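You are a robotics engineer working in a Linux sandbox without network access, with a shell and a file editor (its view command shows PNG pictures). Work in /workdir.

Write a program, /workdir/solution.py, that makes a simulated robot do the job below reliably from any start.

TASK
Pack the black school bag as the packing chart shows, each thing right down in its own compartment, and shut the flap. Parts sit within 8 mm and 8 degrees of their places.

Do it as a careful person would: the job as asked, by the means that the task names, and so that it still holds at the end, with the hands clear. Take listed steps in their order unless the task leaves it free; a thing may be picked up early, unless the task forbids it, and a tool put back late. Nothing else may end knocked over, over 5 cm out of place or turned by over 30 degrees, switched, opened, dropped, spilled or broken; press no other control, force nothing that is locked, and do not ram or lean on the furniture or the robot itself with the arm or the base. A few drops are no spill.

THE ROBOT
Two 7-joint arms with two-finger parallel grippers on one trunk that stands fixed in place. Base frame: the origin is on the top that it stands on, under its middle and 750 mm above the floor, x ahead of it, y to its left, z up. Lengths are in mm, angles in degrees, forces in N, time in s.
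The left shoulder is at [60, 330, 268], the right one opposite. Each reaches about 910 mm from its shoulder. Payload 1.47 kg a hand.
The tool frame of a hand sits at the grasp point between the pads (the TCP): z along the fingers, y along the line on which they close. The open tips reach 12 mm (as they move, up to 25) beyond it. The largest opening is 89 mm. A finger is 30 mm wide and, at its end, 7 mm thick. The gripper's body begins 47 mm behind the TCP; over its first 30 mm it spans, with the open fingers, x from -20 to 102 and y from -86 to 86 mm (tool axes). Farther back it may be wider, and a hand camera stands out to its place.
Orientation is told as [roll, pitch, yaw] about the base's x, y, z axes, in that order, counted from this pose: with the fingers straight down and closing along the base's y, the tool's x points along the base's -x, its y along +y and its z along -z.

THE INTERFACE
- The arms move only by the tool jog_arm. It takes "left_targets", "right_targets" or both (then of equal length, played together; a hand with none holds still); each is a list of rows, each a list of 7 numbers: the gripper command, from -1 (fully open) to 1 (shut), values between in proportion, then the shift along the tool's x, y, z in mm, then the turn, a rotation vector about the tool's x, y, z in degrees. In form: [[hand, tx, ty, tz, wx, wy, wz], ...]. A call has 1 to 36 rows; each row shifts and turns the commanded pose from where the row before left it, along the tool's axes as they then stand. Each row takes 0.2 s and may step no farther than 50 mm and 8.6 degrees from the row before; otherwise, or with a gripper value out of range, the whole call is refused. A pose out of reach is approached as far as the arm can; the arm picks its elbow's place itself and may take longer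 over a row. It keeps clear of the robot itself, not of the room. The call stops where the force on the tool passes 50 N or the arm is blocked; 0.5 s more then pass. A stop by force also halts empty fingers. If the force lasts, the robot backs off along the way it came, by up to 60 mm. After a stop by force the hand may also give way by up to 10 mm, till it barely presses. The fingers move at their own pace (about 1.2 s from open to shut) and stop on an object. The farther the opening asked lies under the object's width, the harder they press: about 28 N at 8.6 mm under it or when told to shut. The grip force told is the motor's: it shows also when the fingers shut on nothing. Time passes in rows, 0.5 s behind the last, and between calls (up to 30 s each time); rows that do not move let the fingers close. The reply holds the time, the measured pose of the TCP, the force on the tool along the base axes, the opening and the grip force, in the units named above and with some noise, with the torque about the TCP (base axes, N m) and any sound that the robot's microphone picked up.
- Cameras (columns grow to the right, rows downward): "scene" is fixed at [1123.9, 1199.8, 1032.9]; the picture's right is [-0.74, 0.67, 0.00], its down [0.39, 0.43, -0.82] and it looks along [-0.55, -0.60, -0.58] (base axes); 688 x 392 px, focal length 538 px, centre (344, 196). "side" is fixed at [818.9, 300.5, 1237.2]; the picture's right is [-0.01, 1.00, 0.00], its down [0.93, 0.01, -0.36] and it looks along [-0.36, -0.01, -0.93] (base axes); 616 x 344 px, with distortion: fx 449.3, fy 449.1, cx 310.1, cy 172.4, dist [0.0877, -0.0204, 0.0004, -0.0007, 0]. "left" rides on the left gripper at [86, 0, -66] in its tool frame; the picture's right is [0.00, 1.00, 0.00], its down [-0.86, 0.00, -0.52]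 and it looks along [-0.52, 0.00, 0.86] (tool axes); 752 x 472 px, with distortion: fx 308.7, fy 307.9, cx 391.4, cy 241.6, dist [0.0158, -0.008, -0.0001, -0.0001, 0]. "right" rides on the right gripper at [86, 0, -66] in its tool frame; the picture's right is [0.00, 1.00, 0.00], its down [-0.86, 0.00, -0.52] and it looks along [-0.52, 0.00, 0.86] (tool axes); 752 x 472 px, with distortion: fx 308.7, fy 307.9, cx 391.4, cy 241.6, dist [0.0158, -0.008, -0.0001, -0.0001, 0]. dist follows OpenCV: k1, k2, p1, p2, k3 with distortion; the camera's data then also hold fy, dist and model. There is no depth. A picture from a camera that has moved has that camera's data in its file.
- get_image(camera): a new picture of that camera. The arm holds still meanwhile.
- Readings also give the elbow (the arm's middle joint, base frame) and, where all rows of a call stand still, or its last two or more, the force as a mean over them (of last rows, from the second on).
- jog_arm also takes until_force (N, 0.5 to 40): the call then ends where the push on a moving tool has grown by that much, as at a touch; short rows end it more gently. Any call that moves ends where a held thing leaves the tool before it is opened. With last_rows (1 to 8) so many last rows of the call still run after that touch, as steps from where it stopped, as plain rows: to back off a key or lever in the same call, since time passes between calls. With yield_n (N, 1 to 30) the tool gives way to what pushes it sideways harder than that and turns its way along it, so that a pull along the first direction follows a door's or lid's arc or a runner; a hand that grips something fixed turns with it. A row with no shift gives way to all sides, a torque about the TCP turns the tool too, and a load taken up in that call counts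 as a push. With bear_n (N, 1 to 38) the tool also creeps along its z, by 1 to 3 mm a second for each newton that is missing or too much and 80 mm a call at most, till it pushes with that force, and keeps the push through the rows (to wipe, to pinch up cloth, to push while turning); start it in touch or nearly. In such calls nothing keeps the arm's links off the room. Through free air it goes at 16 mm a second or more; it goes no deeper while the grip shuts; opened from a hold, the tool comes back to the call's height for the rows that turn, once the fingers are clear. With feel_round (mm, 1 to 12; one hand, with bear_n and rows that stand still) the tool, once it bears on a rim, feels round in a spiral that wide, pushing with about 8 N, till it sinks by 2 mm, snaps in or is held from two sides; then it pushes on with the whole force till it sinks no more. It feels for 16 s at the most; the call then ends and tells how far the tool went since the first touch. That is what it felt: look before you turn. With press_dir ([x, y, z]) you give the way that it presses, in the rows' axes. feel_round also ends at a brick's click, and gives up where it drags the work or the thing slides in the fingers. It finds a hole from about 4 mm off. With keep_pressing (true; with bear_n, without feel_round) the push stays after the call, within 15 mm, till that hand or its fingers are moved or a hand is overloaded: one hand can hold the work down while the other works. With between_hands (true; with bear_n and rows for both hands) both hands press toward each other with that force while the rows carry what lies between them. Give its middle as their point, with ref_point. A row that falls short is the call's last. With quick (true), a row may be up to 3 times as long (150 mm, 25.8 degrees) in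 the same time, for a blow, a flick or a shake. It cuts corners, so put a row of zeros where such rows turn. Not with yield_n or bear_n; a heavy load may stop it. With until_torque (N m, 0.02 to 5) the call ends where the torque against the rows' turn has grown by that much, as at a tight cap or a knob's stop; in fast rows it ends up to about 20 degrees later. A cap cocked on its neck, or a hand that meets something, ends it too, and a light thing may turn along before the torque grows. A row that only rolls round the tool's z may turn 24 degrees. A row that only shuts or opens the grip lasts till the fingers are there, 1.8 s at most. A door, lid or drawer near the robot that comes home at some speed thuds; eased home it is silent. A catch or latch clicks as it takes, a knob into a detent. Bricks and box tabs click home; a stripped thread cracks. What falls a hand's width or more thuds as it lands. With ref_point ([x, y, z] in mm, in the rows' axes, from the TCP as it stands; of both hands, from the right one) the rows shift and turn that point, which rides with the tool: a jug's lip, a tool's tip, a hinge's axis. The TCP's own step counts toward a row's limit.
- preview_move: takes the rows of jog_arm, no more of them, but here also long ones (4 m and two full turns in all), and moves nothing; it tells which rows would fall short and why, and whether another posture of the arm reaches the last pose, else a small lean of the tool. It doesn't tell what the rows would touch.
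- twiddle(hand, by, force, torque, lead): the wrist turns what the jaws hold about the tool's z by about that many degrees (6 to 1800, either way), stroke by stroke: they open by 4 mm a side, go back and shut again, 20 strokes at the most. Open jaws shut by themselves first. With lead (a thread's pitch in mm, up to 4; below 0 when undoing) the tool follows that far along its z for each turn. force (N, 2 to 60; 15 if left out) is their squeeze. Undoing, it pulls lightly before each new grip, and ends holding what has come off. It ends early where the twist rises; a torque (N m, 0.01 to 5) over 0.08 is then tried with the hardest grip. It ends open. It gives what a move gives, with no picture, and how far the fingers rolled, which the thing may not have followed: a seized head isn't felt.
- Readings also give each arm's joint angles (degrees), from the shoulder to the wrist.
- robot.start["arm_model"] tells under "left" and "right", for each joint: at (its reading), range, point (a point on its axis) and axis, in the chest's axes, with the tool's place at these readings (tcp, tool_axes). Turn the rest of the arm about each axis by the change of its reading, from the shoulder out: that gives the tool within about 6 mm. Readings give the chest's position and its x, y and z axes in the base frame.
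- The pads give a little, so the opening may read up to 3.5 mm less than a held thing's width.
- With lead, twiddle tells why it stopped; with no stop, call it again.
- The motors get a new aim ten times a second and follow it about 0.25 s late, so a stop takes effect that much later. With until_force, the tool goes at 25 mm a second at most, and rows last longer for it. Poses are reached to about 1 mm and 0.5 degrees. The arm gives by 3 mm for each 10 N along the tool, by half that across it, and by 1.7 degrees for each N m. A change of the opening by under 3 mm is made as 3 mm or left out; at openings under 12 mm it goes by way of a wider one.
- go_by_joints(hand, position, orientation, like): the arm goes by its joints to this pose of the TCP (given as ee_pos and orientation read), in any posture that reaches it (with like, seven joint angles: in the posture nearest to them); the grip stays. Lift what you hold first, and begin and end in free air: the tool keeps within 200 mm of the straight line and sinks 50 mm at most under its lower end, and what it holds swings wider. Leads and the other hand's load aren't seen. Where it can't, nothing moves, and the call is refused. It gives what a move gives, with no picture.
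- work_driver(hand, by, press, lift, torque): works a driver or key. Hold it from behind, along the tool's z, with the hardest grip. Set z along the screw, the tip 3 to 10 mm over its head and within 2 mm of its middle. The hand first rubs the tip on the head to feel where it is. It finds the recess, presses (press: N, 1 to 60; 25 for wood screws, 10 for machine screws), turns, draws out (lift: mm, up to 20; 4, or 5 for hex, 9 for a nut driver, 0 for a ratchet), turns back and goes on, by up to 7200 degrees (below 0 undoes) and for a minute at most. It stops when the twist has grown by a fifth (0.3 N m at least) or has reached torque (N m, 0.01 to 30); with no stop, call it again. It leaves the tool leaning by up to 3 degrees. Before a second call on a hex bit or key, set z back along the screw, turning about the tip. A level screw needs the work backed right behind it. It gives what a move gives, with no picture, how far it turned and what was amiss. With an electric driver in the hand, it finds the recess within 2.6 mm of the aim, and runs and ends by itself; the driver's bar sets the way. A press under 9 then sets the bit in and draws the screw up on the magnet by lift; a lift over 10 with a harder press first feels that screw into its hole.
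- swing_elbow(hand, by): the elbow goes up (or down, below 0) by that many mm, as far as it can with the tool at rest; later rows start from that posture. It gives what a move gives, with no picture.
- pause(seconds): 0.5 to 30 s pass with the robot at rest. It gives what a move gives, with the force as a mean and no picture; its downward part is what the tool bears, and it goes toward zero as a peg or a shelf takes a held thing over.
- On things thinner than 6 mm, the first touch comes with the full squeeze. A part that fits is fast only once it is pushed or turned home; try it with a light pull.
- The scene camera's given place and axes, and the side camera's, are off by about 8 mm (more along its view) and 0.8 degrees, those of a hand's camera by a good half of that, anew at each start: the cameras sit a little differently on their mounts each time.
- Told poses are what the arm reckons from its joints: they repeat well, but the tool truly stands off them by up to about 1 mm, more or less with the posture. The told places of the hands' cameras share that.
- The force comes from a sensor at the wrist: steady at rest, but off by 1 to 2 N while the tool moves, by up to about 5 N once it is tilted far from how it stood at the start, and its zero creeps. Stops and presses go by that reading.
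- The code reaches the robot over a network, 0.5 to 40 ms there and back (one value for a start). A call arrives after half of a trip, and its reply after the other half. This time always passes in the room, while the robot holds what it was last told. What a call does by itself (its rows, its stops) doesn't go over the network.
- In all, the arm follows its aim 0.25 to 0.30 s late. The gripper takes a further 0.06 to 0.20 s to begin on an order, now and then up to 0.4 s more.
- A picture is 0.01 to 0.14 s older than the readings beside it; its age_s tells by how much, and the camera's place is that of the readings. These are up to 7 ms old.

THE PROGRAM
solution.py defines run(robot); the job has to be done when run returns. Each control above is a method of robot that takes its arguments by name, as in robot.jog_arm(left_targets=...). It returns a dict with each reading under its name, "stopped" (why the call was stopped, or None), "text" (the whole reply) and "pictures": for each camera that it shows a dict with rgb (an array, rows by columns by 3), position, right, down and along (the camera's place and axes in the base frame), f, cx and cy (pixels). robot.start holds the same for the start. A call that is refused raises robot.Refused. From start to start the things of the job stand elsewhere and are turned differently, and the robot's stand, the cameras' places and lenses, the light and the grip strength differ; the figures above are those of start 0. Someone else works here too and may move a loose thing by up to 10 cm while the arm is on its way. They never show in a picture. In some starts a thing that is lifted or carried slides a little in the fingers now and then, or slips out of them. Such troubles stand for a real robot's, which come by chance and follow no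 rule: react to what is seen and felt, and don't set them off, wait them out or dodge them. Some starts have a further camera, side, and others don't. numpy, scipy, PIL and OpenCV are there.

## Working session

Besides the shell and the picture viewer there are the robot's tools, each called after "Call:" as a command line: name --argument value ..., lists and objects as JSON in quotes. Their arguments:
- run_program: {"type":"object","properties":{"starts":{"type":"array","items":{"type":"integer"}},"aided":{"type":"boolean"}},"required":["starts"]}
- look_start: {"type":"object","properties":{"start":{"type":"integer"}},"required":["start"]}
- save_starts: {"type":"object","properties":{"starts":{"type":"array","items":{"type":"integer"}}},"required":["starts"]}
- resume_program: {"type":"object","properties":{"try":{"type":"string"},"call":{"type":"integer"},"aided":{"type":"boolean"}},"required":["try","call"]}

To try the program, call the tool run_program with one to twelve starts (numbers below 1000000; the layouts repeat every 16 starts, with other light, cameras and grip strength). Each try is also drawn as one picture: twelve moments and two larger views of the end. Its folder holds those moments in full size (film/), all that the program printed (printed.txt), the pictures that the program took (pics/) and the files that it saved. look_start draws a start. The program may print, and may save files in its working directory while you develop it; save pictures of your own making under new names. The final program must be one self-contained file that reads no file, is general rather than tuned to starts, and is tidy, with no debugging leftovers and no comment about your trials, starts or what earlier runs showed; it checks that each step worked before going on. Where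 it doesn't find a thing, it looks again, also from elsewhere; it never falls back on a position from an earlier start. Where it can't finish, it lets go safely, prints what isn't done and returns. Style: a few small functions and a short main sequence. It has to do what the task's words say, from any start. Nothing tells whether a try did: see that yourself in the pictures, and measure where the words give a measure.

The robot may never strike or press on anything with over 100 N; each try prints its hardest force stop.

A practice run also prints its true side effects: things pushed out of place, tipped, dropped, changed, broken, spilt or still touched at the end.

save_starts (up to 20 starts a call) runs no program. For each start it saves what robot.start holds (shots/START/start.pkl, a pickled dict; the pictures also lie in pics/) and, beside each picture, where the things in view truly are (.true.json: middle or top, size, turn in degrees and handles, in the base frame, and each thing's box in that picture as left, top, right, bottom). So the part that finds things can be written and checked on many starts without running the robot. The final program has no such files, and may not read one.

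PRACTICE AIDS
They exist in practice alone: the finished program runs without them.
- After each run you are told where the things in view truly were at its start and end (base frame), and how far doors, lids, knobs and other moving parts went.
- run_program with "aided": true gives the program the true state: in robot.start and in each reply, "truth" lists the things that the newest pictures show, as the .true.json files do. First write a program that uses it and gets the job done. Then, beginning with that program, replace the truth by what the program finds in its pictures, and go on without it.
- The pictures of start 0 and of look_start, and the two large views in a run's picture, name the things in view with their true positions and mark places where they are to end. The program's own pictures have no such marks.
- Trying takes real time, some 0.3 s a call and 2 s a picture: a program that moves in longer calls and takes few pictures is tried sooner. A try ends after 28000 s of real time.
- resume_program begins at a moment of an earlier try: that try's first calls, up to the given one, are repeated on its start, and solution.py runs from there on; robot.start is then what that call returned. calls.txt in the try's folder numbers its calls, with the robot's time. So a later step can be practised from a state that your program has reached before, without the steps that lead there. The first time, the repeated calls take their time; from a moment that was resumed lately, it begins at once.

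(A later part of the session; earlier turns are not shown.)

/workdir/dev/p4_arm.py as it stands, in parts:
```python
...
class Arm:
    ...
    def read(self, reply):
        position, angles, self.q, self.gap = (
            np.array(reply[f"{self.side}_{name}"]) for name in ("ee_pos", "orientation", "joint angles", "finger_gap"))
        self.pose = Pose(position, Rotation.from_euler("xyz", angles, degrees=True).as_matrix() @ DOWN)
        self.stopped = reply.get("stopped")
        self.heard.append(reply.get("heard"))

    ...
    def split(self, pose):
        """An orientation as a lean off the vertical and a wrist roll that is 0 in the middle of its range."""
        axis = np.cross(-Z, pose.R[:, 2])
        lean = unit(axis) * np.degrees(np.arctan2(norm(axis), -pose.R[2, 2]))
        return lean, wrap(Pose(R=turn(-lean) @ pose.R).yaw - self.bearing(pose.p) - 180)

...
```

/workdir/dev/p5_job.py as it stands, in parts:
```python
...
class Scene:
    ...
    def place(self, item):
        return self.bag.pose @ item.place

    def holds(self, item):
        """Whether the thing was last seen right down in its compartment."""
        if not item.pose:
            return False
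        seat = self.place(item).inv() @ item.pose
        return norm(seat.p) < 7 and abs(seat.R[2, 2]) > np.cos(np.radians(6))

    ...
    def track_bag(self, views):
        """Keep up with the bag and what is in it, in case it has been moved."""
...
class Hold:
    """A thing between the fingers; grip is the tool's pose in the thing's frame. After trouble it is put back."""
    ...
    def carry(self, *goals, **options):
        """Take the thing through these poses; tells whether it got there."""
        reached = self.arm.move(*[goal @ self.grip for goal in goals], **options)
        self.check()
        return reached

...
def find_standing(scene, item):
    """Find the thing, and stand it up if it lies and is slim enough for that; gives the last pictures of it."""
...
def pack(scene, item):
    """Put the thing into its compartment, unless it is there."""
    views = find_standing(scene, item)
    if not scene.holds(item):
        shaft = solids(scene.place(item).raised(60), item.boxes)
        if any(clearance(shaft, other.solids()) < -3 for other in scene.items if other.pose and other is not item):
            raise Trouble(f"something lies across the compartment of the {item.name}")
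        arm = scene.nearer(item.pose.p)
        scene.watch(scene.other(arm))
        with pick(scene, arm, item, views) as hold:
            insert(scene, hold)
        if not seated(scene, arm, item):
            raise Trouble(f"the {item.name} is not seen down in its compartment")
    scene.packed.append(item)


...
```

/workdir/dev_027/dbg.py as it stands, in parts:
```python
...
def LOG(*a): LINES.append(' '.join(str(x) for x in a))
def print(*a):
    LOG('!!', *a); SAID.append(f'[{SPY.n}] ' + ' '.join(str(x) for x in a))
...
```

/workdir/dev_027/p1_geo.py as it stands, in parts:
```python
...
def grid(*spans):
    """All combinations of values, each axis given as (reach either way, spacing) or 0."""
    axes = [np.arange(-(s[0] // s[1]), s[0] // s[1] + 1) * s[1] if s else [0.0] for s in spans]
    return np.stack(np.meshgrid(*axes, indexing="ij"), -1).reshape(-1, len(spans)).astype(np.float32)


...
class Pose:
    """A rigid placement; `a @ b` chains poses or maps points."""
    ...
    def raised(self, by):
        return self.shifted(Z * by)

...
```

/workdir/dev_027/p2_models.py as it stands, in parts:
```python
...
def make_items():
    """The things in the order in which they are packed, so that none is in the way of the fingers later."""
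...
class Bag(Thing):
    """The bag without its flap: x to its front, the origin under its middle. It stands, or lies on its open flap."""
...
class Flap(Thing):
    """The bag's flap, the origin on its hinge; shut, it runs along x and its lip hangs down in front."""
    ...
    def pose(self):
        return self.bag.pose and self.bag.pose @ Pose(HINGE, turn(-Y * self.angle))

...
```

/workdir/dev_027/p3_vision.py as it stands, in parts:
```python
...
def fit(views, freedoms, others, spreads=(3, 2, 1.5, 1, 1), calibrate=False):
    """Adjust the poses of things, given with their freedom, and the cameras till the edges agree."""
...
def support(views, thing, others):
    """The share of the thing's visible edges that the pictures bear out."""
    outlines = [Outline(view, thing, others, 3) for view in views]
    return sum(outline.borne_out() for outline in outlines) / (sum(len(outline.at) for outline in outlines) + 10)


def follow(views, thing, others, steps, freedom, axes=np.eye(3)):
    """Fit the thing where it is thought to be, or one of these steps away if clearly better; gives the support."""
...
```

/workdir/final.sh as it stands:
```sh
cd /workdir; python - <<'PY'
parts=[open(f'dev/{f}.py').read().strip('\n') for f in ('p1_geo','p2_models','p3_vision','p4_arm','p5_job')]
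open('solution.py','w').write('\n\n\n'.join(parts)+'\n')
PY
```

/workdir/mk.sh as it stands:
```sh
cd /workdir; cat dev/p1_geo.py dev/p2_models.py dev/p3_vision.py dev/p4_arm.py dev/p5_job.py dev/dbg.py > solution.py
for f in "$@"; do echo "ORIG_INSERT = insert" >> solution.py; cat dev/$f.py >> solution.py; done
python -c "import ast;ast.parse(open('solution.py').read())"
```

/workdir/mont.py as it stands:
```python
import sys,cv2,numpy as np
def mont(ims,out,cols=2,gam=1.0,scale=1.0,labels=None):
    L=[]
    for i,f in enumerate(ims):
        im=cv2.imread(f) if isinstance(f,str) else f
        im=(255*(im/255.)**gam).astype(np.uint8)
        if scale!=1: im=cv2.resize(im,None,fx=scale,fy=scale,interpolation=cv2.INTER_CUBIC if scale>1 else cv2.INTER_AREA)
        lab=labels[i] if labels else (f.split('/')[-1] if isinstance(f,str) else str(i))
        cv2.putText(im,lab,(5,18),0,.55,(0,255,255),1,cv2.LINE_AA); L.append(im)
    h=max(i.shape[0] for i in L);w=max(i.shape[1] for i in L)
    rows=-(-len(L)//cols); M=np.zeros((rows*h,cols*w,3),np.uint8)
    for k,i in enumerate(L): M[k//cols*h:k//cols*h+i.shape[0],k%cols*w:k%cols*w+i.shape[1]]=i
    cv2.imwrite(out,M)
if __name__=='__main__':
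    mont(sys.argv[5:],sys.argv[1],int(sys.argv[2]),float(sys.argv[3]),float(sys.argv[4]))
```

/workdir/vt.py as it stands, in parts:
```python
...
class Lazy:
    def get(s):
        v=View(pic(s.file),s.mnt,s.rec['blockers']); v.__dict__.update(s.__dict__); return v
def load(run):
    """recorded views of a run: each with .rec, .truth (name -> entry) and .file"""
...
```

```bash
cd /workdir && echo ---158; grep -B5 -A1 '^!! pack' runs/038_start158/log.txt | cut -c1-250; echo ---148; grep -B8 -A14 'not seen down' runs/038_start148/log.txt | cut -c1-230; echo ---101; head -32 runs/038_start101/log.txt | cut -c1-200
```

```text
---158
     T small teal flask -> [286.0, 584.0, 82.0] 84.0 0 
  [45] 104.3 jog_ L [290.6, 581.0, 222.3] [-0.1, -13.9, 128.3] F[0.4, 0.2, -0.7] gap 19.9/2 q[11, -35, -42, 141, -38, 74, -64] ['stopped in row 5 (left hand): the held thing left the tool; the commanded pose is now the ']
  [46] 105.8 jog_ L [290.7, 581.1, 222.3] [0.0, -14.0, 128.3] F[0.6, 0.1, -0.8] gap 49.1/0 q[11, -35, -42, 141, -38, 74, -64] 
  [47] 107.0 jog_ L [299.3, 569.9, 280.2] [0.0, -14.0, 128.3] F[0.4, 0.1, -0.5] gap 49.1/0 q[12, -36, -37, 133, -34, 83, -64] 
  [48] 108.3 jog_ L [299.8, 570.0, 399.5] [0.0, -13.9, 128.2] F[0.4, 0.3, -0.5] gap 49.1/0 q[12, -32, -32, 113, -29, 100, -70] 
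!! pack: the teal flask is not in the fingers
  [49] 109.7 jog_ L [299.8, 570.2, 399.6] [0.0, -13.9, 128.3] F[0.2, 0.2, -0.4] gap 88.8/0 q[12, -32, -32, 113, -29, 100, -70] 
--
     T small teal flask -> [287.0, 585.0, 82.0] 89.0 0 
  [70] 149.7 jog_ L [288.9, 579.3, 222.3] [0.0, -14.0, 132.1] F[0.3, -0.1, 0.1] gap 9.2/1 q[11, -35, -42, 141, -37, 75, -60] ['stopped in row 4 (left hand): the held thing left the tool; the commanded pose is now the ']
  [71] 151.2 jog_ L [289.0, 579.2, 222.2] [0.1, -14.0, 132.1] F[0.2, -0.4, -0.1] gap 49.6/0 q[11, -35, -42, 141, -37, 75, -60] 
  [72] 152.4 jog_ L [298.6, 568.4, 281.0] [0.0, -13.9, 132.1] F[0.6, 0.0, -0.7] gap 49.6/0 q[12, -35, -37, 133, -33, 84, -61] 
  [73] 153.7 jog_ L [298.3, 568.0, 400.2] [0.0, -13.9, 132.1] F[0.8, -0.2, -0.3] gap 49.6/0 q[12, -32, -32, 112, -29, 101, -67] 
!! pack: the teal flask is not in the fingers
  [74] 155.1 jog_ L [298.3, 568.1, 400.1] [0.0, -13.9, 132.1] F[0.7, 0.0, -0.3] gap 88.8/0 q[12, -31, -32, 112, -29, 101, -67] 
--
  [234] 421.0 jog_ R [422.2, -139.3, 154.5] [-0.1, -0.1, -89.9] F[-0.1, 0.2, 0.4] gap 7.1/28 q[30, -6, -2, 136, 0, 50, -62] 
  [235] 422.4 jog_ R [421.9, -139.2, 214.3] [0.0, -0.1, -89.9] F[0.0, 0.0, 0.0] gap 0.0/22 q[30, -10, -2, 130, 0, 60, -62] ['stopped in row 4 (right hand): the held thing left the tool; the commanded pose is now the']
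  [236] 423.6 jog_ R [421.9, -139.2, 214.2] [-0.1, -0.1, -89.9] F[-0.1, 0.2, 0.3] gap 14.7/0 q[30, -10, -2, 130, 0, 60, -62] 
  [237] 424.9 jog_ R [421.6, -139.2, 274.7] [0.0, -0.1, -89.9] F[-0.3, 0.3, 0.4] gap 14.7/0 q[29, -13, -1, 123, 0, 70, -62] 
  [238] 426.2 jog_ R [421.6, -139.5, 399.8] [0.0, -0.1, -89.9] F[-0.2, 0.0, -0.1] gap 14.7/0 q[29, -12, -1, 101, 0, 91, -62] 
!! pack: the green exercise book is not in the fingers
  [239] 428.0 jog_ R [421.6, -139.4, 400.2] [0.0, -0.1, -89.8] F[-0.4, 0.2, 0.0] gap 88.8/0 q[29, -12, -1, 101, 0, 91, -62] 
--
  [288] 519.4 jog_ R [374.5, -138.7, 161.3] [-0.2, -0.2, -89.9] F[0.1, 0.1, 0.0] gap 17.2/28 q[31, -14, 0, 144, 0, 51, -59] 
  [289] 520.7 jog_ R [374.1, -138.6, 221.6] [0.0, -0.1, -89.7] F[-0.3, 0.7, -0.1] gap 0.0/16 q[31, -19, 0, 137, 0, 62, -59] ['stopped in row 4 (right hand): the held thing left the tool; the commanded pose is now the']
  [290] 522.0 jog_ R [374.0, -138.6, 221.4] [0.0, -0.1, -89.7] F[0.2, 0.1, 0.1] gap 24.8/0 q[31, -19, 0, 137, 0, 62, -59] 
  [291] 523.2 jog_ R [374.2, -138.6, 281.9] [0.0, -0.1, -89.7] F[-0.3, 0.1, 0.2] gap 24.8/0 q[31, -21, 0, 129, 0, 72, -59] 
  [292] 524.5 jog_ R [373.8, -138.7, 399.8] [0.0, -0.1, -89.7] F[0.0, 0.3, 0.2] gap 24.8/0 q[31, -20, 0, 108, 0, 91, -59] 
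!! pack: the beige reading book is not in the fingers
  [293] 526.2 jog_ R [374.0, -138.7, 399.8] [0.0, -0.1, -89.7] F[-0.1, 0.2, 0.3] gap 88.8/0 q[31, -20, 0, 108, 0, 91, -59] 
--
  [371] 668.5 jog_ R [278.3, -138.4, 172.2] [-0.2, 0.1, -89.8] F[-0.2, 0.5, 0.5] gap 18.1/28 q[86, -43, -42, 154, -30, 64, -23] 
  [372] 669.8 jog_ R [278.1, -138.2, 232.0] [-0.1, 0.2, -89.6] F[0.1, 0.0, 0.1] gap 0.0/19 q[86, -47, -36, 147, -26, 75, -24] ['stopped in row 4 (right hand): the held thing left the tool; the commanded pose is now the']
  [373] 671.2 jog_ R [278.4, -138.1, 232.3] [-0.1, 0.2, -89.7] F[0.1, 0.2, 0.1] gap 26.0/0 q[86, -47, -36, 147, -26, 75, -24] 
  [374] 672.3 jog_ R [278.4, -138.6, 291.5] [-0.1, 0.3, -89.6] F[0.3, 0.2, 0.3] gap 26.0/0 q[87, -47, -32, 138, -23, 84, -24] 
  [375] 673.6 jog_ R [278.1, -138.6, 399.4] [-0.1, 0.3, -89.6] F[0.0, 0.6, 0.4] gap 26.0/0 q[89, -42, -28, 118, -18, 99, -26] 
!! pack: the document case is not in the fingers
  [376] 675.2 jog_ R [278.1, -138.6, 399.3] [-0.1, 0.2, -89.6] F[0.1, 0.7, 0.6] gap 88.8/0 q[89, -42, -28, 118, -18, 99, -26] 
---148
     T frosted document case -> [255.0, 179.0, 87.0] 77.0 0 
  [308] 528.6 jog_ R [254.6, 172.3, 215.0] [0.1, -14.5, 77.5] F[0.4, -0.1, -0.1] gap 24.4/0 q[62, 4, 6, 119, 3, 43, 169] 
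  [309] 530.1 jog_ R [255.2, 171.6, 254.2] [0.1, -14.5, 77.5] F[0.6, 0.1, 0.0] gap 24.4/0 q[61, 2, 7, 115, 3, 49, 169] 
  [310] 531.3 jog_ R [255.5, 171.9, 330.7] [0.1, -14.5, 77.4] F[0.6, 0.0, -0.3] gap 24.4/0 q[60, 0, 7, 104, 3, 61, 169] 
  [311] 533.0 jog_ R [255.6, 172.0, 330.8] [0.1, -14.5, 77.4] F[0.6, 0.0, 0.0] gap 88.8/0 q[60, 0, 7, 104, 3, 61, 169] 
follow track_bag school bag 0.83 [298.9 202.5   0. ] [ -0.    0.  -12.4] ['312:0.79', '313:0.72'] err [-7.1  0.5  0. ] yaw 78.0 tilt 0
follow seated document case 0.55 [250.1 175.   79.1] [ -0.2  -0.3 -12.9] ['312:0.82', '313:0.32'] err [-4.9 -4.  -7.9] yaw 77.0 tilt 0
seated document case False [ 2.4 -4.4 -7.9 -0.2 -0.3 -0.5] err [-4.9 -4.  -7.9] yaw 77.0 tilt 0
!! pack: the document case is not seen down in its compartment
  [314] 534.4 jog_ R [255.6, 172.0, 330.8] [0.1, -14.5, 77.4] F[0.6, 0.0, -0.1] gap 88.8/0 q[60, 0, 7, 104, 3, 61, 169] 
  [315] 536.9 go_b R [281.6, 153.0, 362.2] [-0.1, -2.1, 145.3] F[0.4, 0.1, -0.3] gap 88.8/0 q[64, 11, 1, 81, 2, 87, 99] 
  [317] 540.9 go_b R [270.9, 145.4, 471.9] [0.1, 5.1, 125.0] F[0.6, -0.1, -0.2] gap 88.8/0 q[90, 33, -53, 37, 24, 120, 110] 
recognise document case True [252.9 178.9  84.9] [  0.2   2.1 -13. ] ['316:0.87', '318:0.73'] err [-2.1 -0.1 -2.1] yaw 77.0 tilt 0
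  [319] 547.4 jog_ R [271.2, 145.3, 471.7] [0.1, 5.1, 125.0] F[0.5, -0.1, -0.2] gap 88.8/0 q[90, 33, -53, 37, 24, 120, 110] 
  [320] 550.3 go_b R [294.6, 149.6, 445.4] [0.0, -2.1, 145.0] F[0.6, -0.1, -0.2] gap 88.8/0 q[62, 19, 1, 56, 2, 105, 99] 
  [322] 552.8 go_b R [299.8, 191.5, 336.0] [0.1, -15.3, -165.1] F[0.2, -0.1, -0.4] gap 88.8/0 q[84, 43, -53, 48, 42, 114, 34] 
recognise document case True [252.8 178.8  84.9] [  0.2   2.2 -12.9] ['316:0.87', '318:0.74', '321:0.88', '323:0.88'] err [-2.2 -0.2 -2.1] yaw 77.0 tilt 0
flap open True [0.85] 150.0
  [325] 556.2 jog_ R [300.0, 191.3, 336.2] [0.1, -15.3, -165.2] F[0.3, -0.1, -0.3] gap 88.8/0 q[84, 42, -53, 48, 42, 114, 35] 
  [326] 562.2 go_b R [125.7, 35.2, 329.2] [-0.2, -27.9, 77.6] F[0.9, 0.0, 0.1] gap 88.8/0 q[128, -54, -33, 144, -43, 62, -144] 
  [327] 563.5 jog_ R [125.8, 34.5, 208.7] [-0.1, -27.9, 77.8] F[0.4, 0.0, -0.2] gap 88.8/0 q[124, -49, -45, 159, -56, 42, -138] 
     T school bag flap -> [341.0, 194.0, 211.0] None None 28.0
  [328] 572.4 jog_ R [273.2, 38.6, 216.7] [0.0, -28.0, 77.7] F[-0.7, -1.1, -1.3] gap 88.4/0 q[123, -51, -64, 148, -58, 43, -160] 
---101
  [1] 1.2 jog_ L [381.1, 261.9, 419.6] [0.0, 0.0, 0.0] F[0.1, -0.1, -0.5] gap 88.9/0 q[6, -26, 4, 110, 2, 96, -170] 
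  [2] 2.4 jog_ R [433.6, -329.3, 420.0] [0.1, -0.2, 0.2] F[-0.3, 0.1, -0.2] gap 88.9/0 q[69, -31, -47, 102, -23, 100, -157] 
  [3] 8.3 go_b L [380.1, 317.3, 433.8] [0.0, 30.0, 85.2] F[-1.2, -0.1, 0.3] gap 88.9/0 q[-7, -23, -10, 109, 25, 104, -106] 
recognise school bag True [339.3 193.5   0. ] [-0.  -0.  11.5] ['4:0.75'] err [1.3 1.5 0. ] yaw 102.0 tilt 0
  [5] 16.6 go_b L [381.8, 292.7, 313.7] [-0.1, 23.9, 66.2] F[-0.2, -0.5, -0.6] gap 88.9/0 q[-7, -22, -2, 125, 20, 90, -124] 
  [7] 26.8 go_b L [364.2, 233.0, 326.3] [-0.2, -0.1, -153.6] F[0.1, 0.2, 0.2] gap 88.9/0 q[-7, -33, 18, 129, 10, 83, 34] ['the left upper arm leant on something, up to 5 N']
  [9] 32.1 go_b L [333.4, 183.0, 320.9] [0.2, 17.0, -113.5] F[0.2, -0.1, 0.0] gap 88.9/0 q[-9, -40, 36, 131, 5, 82, 86] 
     T school bag flap -> [202.0, 172.0, 240.0] None None 150.0
  [11] 37.7 go_b L [441.9, 353.8, 378.3] [0.3, -42.0, -120.8] F[-0.2, -0.5, -0.1] gap 88.9/0 q[-15, 6, -8, 90, 28, 117, 43] ['the left upper arm leant on something, up to 7 N']
  [12] 44.2 go_b R [367.2, 155.8, 326.6] [-0.2, 0.1, 101.5] F[-0.1, 0.0, -0.2] gap 88.9/0 q[58, 20, 0, 74, 0, 85, 136] 
  [14] 47.0 go_b R [349.7, 170.0, 326.5] [-0.1, 7.8, 171.5] F[-0.1, 0.1, 0.0] gap 88.9/0 q[61, 18, 2, 78, -8, 81, 73] 
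  [16] 51.0 go_b R [374.9, 117.5, 320.6] [-0.3, 18.1, -78.6] F[0.0, 0.1, -0.1] gap 88.9/0 q[44, 4, 6, 101, 15, 65, -57] 
  [18] 55.2 go_b R [463.1, 51.6, 378.2] [0.2, -41.9, 128.4] F[-0.1, 0.4, -0.1] gap 88.9/0 q[27, 18, -1, 77, 41, 94, 77] 
calibrated 0.94 [338.5 193.7   0. ] [-0.  -0.  11.2] err [ 0.5 -2.3  0. ] yaw 100.0 tilt 0 [-0.4  1.   4.3  0.1  0.2 -0.1] [-0.8 -4.9 -5.8 -0.   0.4 -0.7]
  [19] 56.6 jog_ L [442.0, 353.5, 378.5] [0.2, -41.9, -120.8] F[-0.2, -0.7, 0.0] gap 88.9/0 q[-14, 6, -7, 90, 28, 117, 43] 
  [20] 62.9 go_b L [381.6, 513.7, 453.2] [-0.1, 10.0, 179.9] F[0.3, -0.2, -0.7] gap 88.9/0 q[-9, -25, -17, 105, -3, 90, -25] ['the left upper arm leant on something, up to 5 N']
  [22] 69.8 go_b L [372.2, 490.5, 343.9] [0.2, 12.1, -104.9] F[0.7, 0.0, -0.1] gap 88.9/0 q[-10, -32, -8, 129, -15, 76, 61] 
recognise teal flask True [296.7 561.5  82.1] [ -0.    0.1 -52.2] ['21:0.74', '23:0.77'] err [ 1.7 -0.5  0.1] yaw 89.0 tilt 0
recognise red dictionary True [359.4 487.1  52.4] [-0.1  0.  -1.3] ['21:0.89', '23:0.90'] err [ 0.4  0.1 -1.6] yaw 89.0 tilt 0
recognise flowered pencil case True [439.  495.3  20.4] [-68.7  69.6  68.8] ['21:0.71', '23:0.60'] err [0.  0.3 0.4] yaw 179.0 tilt 90
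recognise pencil tin False None  
recognise green exercise book False None  
recognise beige reading book False None  
recognise white magazine False None  
recognise document case False None  
  [24] 84.1 go_b L [335.0, 378.8, 445.3] [0.1, -29.9, -85.9] F[0.6, -0.2, -0.1] gap 88.9/0 q[-9, -29, -17, 110, 21, 107, 75] 
  [25] 84.9 jog_ R [462.9, 51.9, 378.3] [0.1, -41.9, 128.5] F[0.0, 0.5, -0.2] gap 88.9/0 q[27, 18, -1, 77, 41, 94, 77] 
  [26] 86.6 go_b R [413.5, -126.1, 342.5] [0.0, -1.9, -180.0] F[0.4, 0.1, -0.2] gap 88.9/0 q[29, -12, 0, 111, 1, 83, 29] 
  [28] 89.5 go_b R [378.2, -101.5, 343.9] [0.2, 11.9, 90.0] F[-0.2, 0.1, 0.2] gap 88.9/0 q[42, -10, -1, 108, -9, 90, 132] 
recognise pencil tin True [ 475.9 -139.    84.5] [ 0.1 -0.   1.1] ['27:0.76', '29:0.52'] err [ 0.9  1.  -3.5] yaw 89.0 tilt 0
recognise green exercise book True [ 427.9 -139.    77. ] [ 0.1 -0.1  1. ] ['27:0.77', '29:0.83'] err [ 0.9  1.  -3. ] yaw 89.0 tilt 0
recognise beige reading book True [ 379.7 -139.8   80.9] [-0.   0.1  1. ] ['27:0.84', '29:0.84'] err [ 0.7 -0.8 -2.1] yaw 89.0 tilt 0
```

```bash
cd /workdir && grep -E '^(regard|follow track_bag|calibrated|seated|lower)' runs/038_start148/log.txt | cut -c1-190 | tail -32; python3 - <<'EOF'
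import re,glob,numpy as np
for f in sorted(glob.glob('/workdir/runs/02[1-6]_start*/log.txt')+glob.glob('/workdir/runs/038*/log.txt')):
    E=[]
    for l in open(f):
        if l.startswith(('follow track_bag','regard')):
            m=re.findall(r'err \[(.*?)\]',l)
            if m and ('bag' in l): E.append(np.array(m[-1].split(),float)[:2])
    if E:
        E=np.array(E); n=np.linalg.norm(E,axis=1)
        if n.max()>4: print(f[14:26],len(E),'max',n.max().round(1),'n>4',(n>4).sum(), E[n.argmax()], n.argmax())
EOF
```

```text
regard pencil tin slide [0.2 0.  0.6 0.  0.1 0.1] err [ 0.8 -1.8 -1.7] yaw 78.0 tilt 0 bag err [ 0.8 -1.7  0. ] yaw 78.0 tilt 0
lower pencil tin True [ 0.1  0.3 -1.4  0.1 -0.   0.2] err [-0.2 -1.9 -1.4] yaw 78.0 tilt 0
follow track_bag school bag 0.93 [307.4 201.   -0. ] [ -0.   -0.  -12.2] ['196:0.91', '197:0.93'] err [ 1.4 -1.  -0. ] yaw 78.0 tilt 0
seated pencil tin True [ 0.6  1.3 -3.1  0.1 -0.   0.2] err [ 0.4 -1.  -3.1] yaw 78.0 tilt 0
follow track_bag school bag 0.93 [307.4 200.5  -0. ] [ -0.    0.  -12.3] ['212:0.92', '213:0.90'] err [ 1.4 -1.5 -0. ] yaw 78.0 tilt 0
regard green exercise book slide [-0.2 -0.3  0.3 -0.2  0.1  0.1] err [-0.2 -1.4 -2.3] yaw 78.0 tilt 0 bag err [ 0.8 -1.7  0. ] yaw 78.0 tilt 0
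follow track_bag school bag 0.89 [307.2 200.6  -0. ] [ -0.    0.  -12.3] ['216:0.85', '217:0.88'] err [ 1.2 -1.4 -0. ] yaw 78.0 tilt 0
regard green exercise book slide [ 0.2 -0.3  0.2 -0.  -0.1  0.1] err [ 0.2 -2.  -1.4] yaw 78.0 tilt 0 bag err [ 0.9 -1.7  0. ] yaw 78.0 tilt 0
lower green exercise book True [-0.4  0.5  6.6  0.  -0.2 -0.1] err [ 0.2 -2.2 -1.4] yaw 78.0 tilt 0
follow track_bag school bag 0.92 [307.2 200.8  -0. ] [ -0.    0.  -12.3] ['225:0.89', '226:0.92'] err [ 1.2 -1.2 -0. ] yaw 78.0 tilt 0
seated green exercise book True [-0.5 -0.5 -4.  -0.2 -0.2 -0.1] err [-0.  -4.1 -4. ] yaw 78.0 tilt 0
follow track_bag school bag 0.87 [307.4 200.6  -0. ] [ -0.    0.  -12.3] ['241:0.85', '242:0.80'] err [ 1.4 -1.4 -0. ] yaw 78.0 tilt 0
regard beige reading book slide [ 0.3 -1.3  0.7 -0.  -0.3  0.2] err [-0.4 -1.9 -1.4] yaw 78.0 tilt 0 bag err [ 0.9 -1.7  0. ] yaw 78.0 tilt 0
follow track_bag school bag 0.85 [307.2 200.7  -0. ] [ -0.    0.  -12.3] ['245:0.86', '246:0.77'] err [ 1.2 -1.3 -0. ] yaw 78.0 tilt 0
regard beige reading book slide [ 0.1 -0.2 -0.1 -0.   0.  -0. ] err [ 0.4 -1.9 -1.7] yaw 78.0 tilt 0 bag err [ 0.9 -1.7  0. ] yaw 78.0 tilt 0
lower beige reading book True [-0.7 -1.1 18.8 -0.2 -0.   0.2] err [ 0.1 -2.  -2.2] yaw 78.0 tilt 0
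follow track_bag school bag 0.91 [307.1 200.8  -0. ] [ -0.    0.  -12.3] ['254:0.85', '255:0.91'] err [ 1.1 -1.2 -0. ] yaw 78.0 tilt 0
seated beige reading book True [-0.6 -0.3 -2.7 -0.2  0.3 -0.1] err [ 0.4 -1.2 -2.7] yaw 78.0 tilt 0
follow track_bag school bag 0.87 [307.1 200.9  -0. ] [ -0.    0.  -12.3] ['270:0.86', '271:0.84'] err [ 1.1 -1.1 -0. ] yaw 78.0 tilt 0
regard white magazine slide [ 0.2 -1.4  0.2 -0.3 -0.   0.1] err [ 0.1 -2.  -2.5] yaw 78.0 tilt 0 bag err [ 0.9 -1.7  0. ] yaw 78.0 tilt 0
follow track_bag school bag 0.78 [306.9 201.   -0. ] [ -0.    0.  -12.3] ['274:0.81', '275:0.69'] err [ 0.9 -1.  -0. ] yaw 78.0 tilt 0
regard white magazine slide [ 0.1  0.2 -0.1  0.3 -0.1 -0.1] err [ 0.  -1.9 -2.7] yaw 78.0 tilt 1 bag err [ 0.9 -1.7  0. ] yaw 78.0 tilt 0
lower white magazine True [-0.   1.4 24.3 -0.  -0.  -0.1] err [-0.1 -2.   2.3] yaw 78.0 tilt 0
follow track_bag school bag 0.74 [306.4 201.1   0. ] [ -0.   -0.  -12.3] ['283:0.66', '284:0.76'] err [ 0.4 -0.9  0. ] yaw 78.0 tilt 0
seated white magazine True [-0.5  0.4 -3.1 -0.4  0.2 -0.1] err [-0.8 -2.8 -3.1] yaw 78.0 tilt 0
follow track_bag school bag 0.78 [308.  200.5  -0. ] [ -0.    0.  -12.3] ['299:0.85', '300:0.34'] err [ 2.  -1.5 -0. ] yaw 78.0 tilt 0
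regard document case slide [ 0.6 -1.2 -2.9 -0.6 -0.3 -0.1] err [ 0.8 -1.3 -2. ] yaw 78.0 tilt 1 bag err [ 0.9 -1.7  0. ] yaw 78.0 tilt 0
follow track_bag school bag 0.83 [308.  200.4  -0. ] [ -0.    0.  -12.3] ['303:0.84', '304:0.39'] err [ 2.  -1.6 -0. ] yaw 78.0 tilt 0
regard document case slide [ 0.1 -0.6 -0.1  0.1 -0.   0.1] err [ 0.5 -1.5 -1.8] yaw 78.0 tilt 0 bag err [ 0.9 -1.7  0. ] yaw 78.0 tilt 0
lower document case True [-0.4 -0.8 39.5 -0.2 -0.2 -0.1] err [ 1.1 -2.2 -1.5] yaw 78.0 tilt 0
follow track_bag school bag 0.83 [298.9 202.5   0. ] [ -0.    0.  -12.4] ['312:0.79', '313:0.72'] err [-7.1  0.5  0. ] yaw 78.0 tilt 0
seated document case False [ 2.4 -4.4 -7.9 -0.2 -0.3 -0.5] err [-4.9 -4.  -7.9] yaw 77.0 tilt 0
038_start148 41 max 7.1 n>4 1 [-7.1  0.5] 40
```

```bash
cd /workdir && cat vt.py | head -40; cat > tb.py <<'EOF'
exec(open('/workdir/vt.py').read())
A=load('038_start148'); by={v.rec['call']:v for v in A}
def scene_at(call):
    bag=Bag(); flap=Flap(bag); items=make_items(); P=by[call].rec['poses']
    for t in [bag]+items:
        if t.name in P: t.pose=Pose(*P[t.name])
    return bag,flap,items
for calls,ref in (((312,313),312),((316,318,321,323),323),((316,318),318),((321,323),323)):
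    V=[by[c].get() for c in calls]; bag,flap,items=scene_at(ref); things=[bag,flap]+items; p0=bag.pose
    fit(V,{bag:bag.nudge},things); s0=support(V,bag,things); p1=bag.pose; bag.pose=p0
    s=follow(V,bag,things,grid((30,2),(30,2),0,0,0,(6,1)),bag.nudge)
    print(calls,'from',p0.p,'in place',p1.p,round(s0,2),'->',bag.pose.p,round(bag.pose.yaw,1),round(s,2))
EOF
python3 tb.py
```

```text
# dev helpers for vision tests
import glob,json,time,pickle,sys
for f in ('p1_geo','p2_models','p3_vision'): exec(open(f'/workdir/dev/{f}.py').read())
from mont import mont
DEBUG=False
np.set_printoptions(precision=2,suppress=True,linewidth=200)
CAM=Pose([86,0,-66],Rotation.from_matrix(np.array([[0,1,0],[-.857,0,-.515],[-.515,0,.857]]).T).as_matrix())
def pic(f):
    j=json.load(open(f.replace('.png','.json'))); j['rgb']=cv2.imread(f)[...,::-1].copy(); return j
def view(f,mount,gap=89):
    v=View(pic(f),mount,None); v.blockers=solids(v.told@CAM.inv(),hand_boxes(gap)[:-1],2.0); v.file=f; return v
def draw(v,things,others=None,scale=2,gam=.7):
    im=cv2.resize((255*(v.rgb[...,::-1]/255.)**gam).astype(np.uint8),None,fx=scale,fy=scale,interpolation=cv2.INTER_CUBIC)
    for t in things:
        o=Outline(v,t,others or things,3); m,tr=o.misses(1.)
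        for a,mi,w in zip(o.at,m,tr):
            cv2.circle(im,tuple(int(x) for x in ((a+.5)*scale-.5)*16),18,(0,255,0) if abs(mi)<1 and w>.4 else (0,0,255),-1,cv2.LINE_AA,4)
    return im
NAMES={'red dictionary':'red dictionary','pencil tin':'small pencil tin','teal flask':'small teal flask','document case':'frosted document case'}
def tpose(t):
    if 'bag' in t['name']: return Pose(t['centre'],turn(Z*(t['yaw']-90))@turn(-Y*t['tilt'])) @ Pose(-Z*87)
    if 60<t.get('tilt',0)<120: return Pose(t['centre'],turn(Z*(t['yaw']-180))@np.array([-Z,-X,Y]).T)
    return Pose(t['centre'],turn(Z*(t['yaw']-90)))
def show(p): return f"{p.p} {turn_of(p.R)}"
def per_edge(sets,spread=1.5):
    """sets: list of (views, thing, others); prints the offset that each edge wants"""
    acc={}
    for V,t,al in sets:
        e=t.edges; perp=e[:,:3]-e[:,3:6]*(e[:,:3]*e[:,3:6]).sum(1,keepdims=True)
        keys=[tuple(np.round(np.r_[p,n],1)+0.) for p,n in zip(perp,e[:,6:12])]
        for v in V:
            o=Outline(v,t,al,2*spread+1); m,tr=o.misses(spread)
            for i,J,a,w in zip(o.index,o.by_thing[:,:3],m,tr): acc.setdefault(keys[i],[]).append(np.r_[J,a,w])
    for k,r in acc.items():
        r=np.array(r); J,m,tr=r[:,:3],r[:,3],r[:,4]; d=np.zeros(3)
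        for sc in (2,1.5,1,.7,.5,.5):
            w=tr/(1+((m-J@d)/sc)**2)**2; H=J.T@(J*w[:,None])+.3*np.eye(3); d=np.linalg.solve(H,J.T@(w*m))
        print(np.array(k[:3]),np.array(k[3:]).astype(int),'n',len(r),'inl %.2f'%((tr*(abs(m-J@d)<.7)).mean()),'d',d,'sd',np.diag(np.linalg.inv(H))**.5*.7)
class Lazy:
    def get(s):
(312, 313) from [306.87 200.3    0.  ] in place [305.5  201.05   0.  ] 0.63 -> [298.94 202.52   0.  ] -12.4 0.83
(316, 318, 321, 323) from [298.94 202.52   0.  ] in place [297.44 202.47   0.  ] 0.54 -> [306.87 200.33   0.  ] -12.4 0.78
(316, 318) from [298.94 202.52   0.  ] in place [297.86 202.39   0.  ] 0.46 -> [306.84 200.34   0.  ] -12.4 0.74
(321, 323) from [298.94 202.52   0.  ] in place [297.67 202.57   0.  ] 0.47 -> [306.94 200.35   0.  ] -12.4 0.79
```

```bash
cd /workdir && python3 - <<'EOF'
def sub(f, a, b):
    s = open(f).read(); assert s.count(a) == 1, (f, a, s.count(a)); open(f, 'w').write(s.replace(a, b))
sub('dev/p5_job.py', '''    views = find_standing(scene, item)
    if not scene.holds(item):
''', '''    views = find_standing(scene, item)
    if norm(item.pose.p - scene.place(item).p) < 30:
        scene.track_bag(views)
    if not scene.holds(item):
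''')
EOF
cat > dev/f1.py <<'EOF'

_land, _seated, ONCE = Hold.land, seated, {}
def land(h, pose):
    if h.item.name.startswith('flow') and not ONCE.get(id(SPY)):
        ONCE[id(SPY)] = True; h.carry(pose.raised(45), step=5); print('short landing'); return h.item.pose.p[2] < pose.p[2] + 10
    r = _land(h, pose); LOG('landed', r, h.item.pose.p[2] - pose.p[2]); return r
Hold.land = land
def seated(s, a, t):
    r = _seated(s, a, t)
    if t.name.startswith(('teal', 'doc')) and not ONCE.get((id(SPY), t.name)):
        ONCE[id(SPY), t.name] = True; return False
    return r
EOF
sh mk.sh f1; grep -h -A0 "^landed" runs/038*/log.txt | head -3
```

```text
(no output)
```

Call:
run_program --starts '[164,167,178]' --aided true

```text
start 164: the program ran to its end; ended at 553 s after 329 calls; force stops 0; side effects: none; picture: runs/039_start164/film.png
truly, at the start (base frame, mm): school bag middle [306.0, 202.0, 87.0], turned 78.0 degrees; frosted document case middle [274.0, -124.0, 89.0], turned 85.0 degrees; white magazine middle [322.0, -128.0, 86.0], turned 85.0 degrees; beige reading book middle [370.0, -132.0, 83.0], turned 85.0 degrees; green exercise book middle [418.0, -136.0, 80.0], turned 85.0 degrees; red dictionary middle [360.0, 500.0, 54.0], turned 90.0 degrees; small pencil tin middle [465.0, -139.0, 88.0], turned 85.0 degrees; small teal flask middle [295.0, 573.0, 82.0], turned 90.0 degrees; flowered pencil case middle [440.0, 509.0, 20.0], turned 180.0 degrees; school bag flap middle [171.0, 231.0, 240.0], turned to 150.0 degrees (shut 0.0, open 150.0); book rack middle [370.0, -132.0, 28.0], turned 85.0 degrees; school things tray middle [375.0, 515.0, 6.0], turned 90.0 degrees
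truly, at the end (base frame, mm): school bag middle [306.0, 202.0, 87.0], turned 78.0 degrees; frosted document case middle [256.0, 179.0, 87.0], turned 78.0 degrees; white magazine middle [276.0, 173.0, 84.0], turned 78.0 degrees; beige reading book middle [300.0, 171.0, 81.0], turned 78.0 degrees; green exercise book middle [320.0, 164.0, 78.0], turned 78.0 degrees; red dictionary middle [345.0, 114.0, 90.0], turned 77.0 degrees; small pencil tin middle [371.0, 232.0, 86.0], turned 78.0 degrees; small teal flask middle [307.0, 323.0, 84.0], turned 57.0 degrees; flowered pencil case middle [361.0, 313.0, 85.0], turned 77.0 degrees; school bag flap middle [346.0, 193.0, 162.0], turned to -0.0 degrees (shut 0.0, open 150.0); book rack middle [370.0, -132.0, 28.0], turned 85.0 degrees; school things tray middle [375.0, 515.0, 6.0], turned 90.0 degrees
truly, parts that move: school bag flap turns from 0 (shut) to 150 (open) degrees: 150 at the start, -0 to 150 on the way, -0 at the end
[59] pack: the teal flask is not seen down in its compartment | [123] short landing | [308] pack: the document case is not seen down in its compartment | [328] Done. cpu 120

start 167: the program ran to its end; ended at 568 s after 330 calls; force stops 0; side effects: none; picture: runs/039_start167/film.png
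truly, at the start (base frame, mm): school bag middle [336.0, 214.0, 87.0], turned 89.0 degrees; frosted document case middle [276.0, -139.0, 89.0], turned 103.0 degrees; white magazine middle [323.0, -129.0, 86.0], turned 103.0 degrees; beige reading book middle [370.0, -118.0, 83.0], turned 103.0 degrees; green exercise book middle [417.0, -108.0, 80.0], turned 103.0 degrees; red dictionary middle [357.0, 490.0, 54.0], turned 94.0 degrees; small pencil tin middle [464.0, -97.0, 88.0], turned 103.0 degrees; small teal flask middle [288.0, 559.0, 82.0], turned 94.0 degrees; flowered pencil case middle [436.0, 504.0, 20.0], turned -176.0 degrees; school bag flap middle [198.0, 217.0, 240.0], turned to 150.0 degrees (shut 0.0, open 150.0); school things tray middle [371.0, 506.0, 6.0], turned 94.0 degrees; book rack middle [370.0, -118.0, 28.0], turned 103.0 degrees
truly, at the end (base frame, mm): school bag middle [336.0, 214.0, 87.0], turned 89.0 degrees; frosted document case middle [291.0, 182.0, 87.0], turned 89.0 degrees; white magazine middle [314.0, 180.0, 84.0], turned 89.0 degrees; beige reading book middle [335.0, 179.0, 81.0], turned 89.0 degrees; green exercise book middle [357.0, 181.0, 78.0], turned 89.0 degrees; red dictionary middle [391.0, 135.0, 90.0], turned 89.0 degrees; small pencil tin middle [396.0, 257.0, 86.0], turned 89.0 degrees; small teal flask middle [314.0, 335.0, 84.0], turned 175.0 degrees; flowered pencil case middle [369.0, 334.0, 85.0], turned 89.0 degrees; school bag flap middle [377.0, 213.0, 162.0], turned to -0.0 degrees (shut 0.0, open 150.0); book rack middle [370.0, -118.0, 28.0], turned 103.0 degrees; school things tray middle [371.0, 506.0, 6.0], turned 94.0 degrees
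truly, parts that move: school bag flap turns from 0 (shut) to 150 (open) degrees: 150 at the start, -0 to 150 on the way, -0 at the end
[60] pack: the teal flask is not seen down in its compartment | [123] short landing | [308] pack: the document case is not seen down in its compartment | [330] Done. cpu 112

start 178: the program ran to its end; ended at 736 s after 414 calls; force stops 0; side effects: none; picture: runs/039_start178/film.png
truly, at the start (base frame, mm): school bag middle [463.0, 211.0, 97.0], turned 85.0 degrees; frosted document case middle [296.0, -112.0, 89.0], turned 74.0 degrees; white magazine middle [343.0, -125.0, 86.0], turned 74.0 degrees; beige reading book middle [389.0, -138.0, 83.0], turned 74.0 degrees; green exercise book middle [435.0, -151.0, 80.0], turned 74.0 degrees; red dictionary middle [408.0, 500.0, 54.0], turned 87.0 degrees; small pencil tin middle [481.0, -164.0, 88.0], turned 74.0 degrees; small teal flask middle [347.0, 577.0, 82.0], turned 87.0 degrees; flowered pencil case middle [488.0, 505.0, 20.0], turned 177.0 degrees; school bag flap middle [265.0, 228.0, 41.0], turned to 149.9 degrees (shut 0.0, open 150.0); book rack middle [389.0, -138.0, 28.0], turned 74.0 degrees; school things tray middle [423.0, 514.0, 6.0], turned 87.0 degrees
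truly, at the end (base frame, mm): school bag middle [366.0, 205.0, 87.0], turned 85.0 degrees; frosted document case middle [317.0, 174.0, 87.0], turned 85.0 degrees; white magazine middle [340.0, 173.0, 84.0], turned 85.0 degrees; beige reading book middle [363.0, 171.0, 81.0], turned 85.0 degrees; green exercise book middle [387.0, 170.0, 78.0], turned 85.0 degrees; red dictionary middle [414.0, 122.0, 90.0], turned 85.0 degrees; small pencil tin middle [426.0, 240.0, 86.0], turned 85.0 degrees; small teal flask middle [351.0, 327.0, 84.0], turned 166.0 degrees; flowered pencil case middle [406.0, 321.0, 85.0], turned 85.0 degrees; school bag flap middle [407.0, 201.0, 162.0], turned to -0.0 degrees (shut 0.0, open 150.0); book rack middle [389.0, -138.0, 28.0], turned 74.0 degrees; school things tray middle [423.0, 514.0, 6.0], turned 87.0 degrees
truly, parts that move: school bag flap turns from 0 (shut) to 150 (open) degrees: 149.9 at the start, -0 to 150 on the way, -0 at the end
[91] pack: the teal flask is not seen down in its compartment | [152] short landing | [392] pack: the document case is not seen down in its compartment | [414] Done. cpu 173
```

```bash
cd /workdir && grep -h "^landed" runs/039*/log.txt; grep -c leant runs/039*/log.txt; sh final.sh; python3 -m pyflakes solution.py 2>&1 | head; awk 'length>120' solution.py | wc -l; diff solution_027.py solution.py; grep -n -i -E "dbg|debug|[^_]open\(|imwrite|truth|pickle" solution.py
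```

```text
landed True -0.7119366856936722
landed True 0.2164437716888159
landed False 12.535479453196302
landed True -1.0155135763626504
runs/039_start164/log.txt:0
runs/039_start167/log.txt:0
runs/039_start178/log.txt:0
python3.13: No module named pyflakes
1
785,786c785,789
<         """The least room that the links have on the way through these poses; negative if it is out of reach."""
<         room = 60.0
---
>         """The least room that the links have on the way through these poses.
> 
>         It is negative if the way is out of reach, or so near a singular posture that neighbouring postures part on it.
>         """
>         room, bundle = 60.0, [q + twist * np.array([1, 0, -1, 0, 0, 0, 0]) for twist in (0, 4, -4)]
788,789c791,792
<             q = self.solve(q, pose, 6)
<             if q is None or room < 0:
---
>             bundle = [self.solve(q, pose, 6) for q in bundle]
>             if room < 0 or any(q is None for q in bundle) or np.ptp(bundle, axis=0).max() > 30:
791c794
<             room = min(room, self.room(q, obstacles), 5 + 2 * abs(q[:, None] - self.limits).min())
---
>             room = min(room, self.room(bundle[0], obstacles), 5 + 2 * abs(bundle[0][:, None] - self.limits).min())
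1045c1048,1049
<             self.set_down(self.origin, 18)
---
>             self.land(self.origin)
>             self.leave(18)
1077,1078c1081,1082
<     def set_down(self, pose, slack):
<         """Lower the thing onto this place till it bears, and let go."""
---
>     def land(self, pose):
>         """Lower the thing onto this place till it bears; tells whether it came right down."""
1080c1084,1088
<         self.carry(self.item.pose.raised(-30), step=2, until_force=3)
---
>         if "blocked" not in str(self.arm.stopped):
>             self.carry(self.item.pose.raised(-30), step=2, until_force=3)
>         return self.item.pose.p[2] < pose.p[2] + 10
> 
>     def leave(self, slack):
1122c1130,1131
<     hold.set_down(way[-1].at_height(-10), 8)
---
>     hold.land(way[-1].at_height(-10))
>     hold.leave(8)
1171a1181,1196
>     @staticmethod
>     def ways_down(places, grip):
>         return (([pose.raised(200) @ grip, pose @ grip], pose) for pose in places)
> 
>     def set_down(self, hold, places):
>         """Set it on one of these places; where it does not come right down, lift it again and try another."""
>         for _ in range(3):
>             place = self.scene.enter(self.arm, self.ways_down(places, hold.grip), hold.width + 18)
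>             if hold.carry(place.raised(60)):
>                 hold.regard(with_bag=False)
>                 if hold.land(place):
>                     return hold.leave(18)
>             hold.carry(place.raised(200))
>             places.remove(place)
>         raise Trouble(f"the {self.item.name} cannot be set down")
> 
1175,1177d1199
< 
<         def ways_down(grip):
<             return (([pose.raised(200) @ grip, pose @ grip], pose) for pose in places)
1180c1202
<             if scene.passable(arm, routes, width + 20, item) and scene.passable(arm, ways_down(grip), width + 18, item):
---
>             if all(scene.passable(arm, ways, width + 20, item) for ways in (routes, self.ways_down(places, grip))):
1183,1186c1205
<                     place = scene.enter(arm, ways_down(hold.grip), width + 18)
<                     hold.carry(place.raised(60))
<                     hold.regard(with_bag=False)
<                     hold.set_down(place, 18)
---
>                     self.set_down(hold, places)
1215c1234
<     beside = place @ Pose(Y * 0.75 * (place.inv() @ item.pose).p[1])
---
>     beside = place @ Pose(Y * (place.inv() @ item.pose).p[1])
1305a1325,1326
>     if norm(item.pose.p - scene.place(item).p) < 30:
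>         scene.track_bag(views)
```

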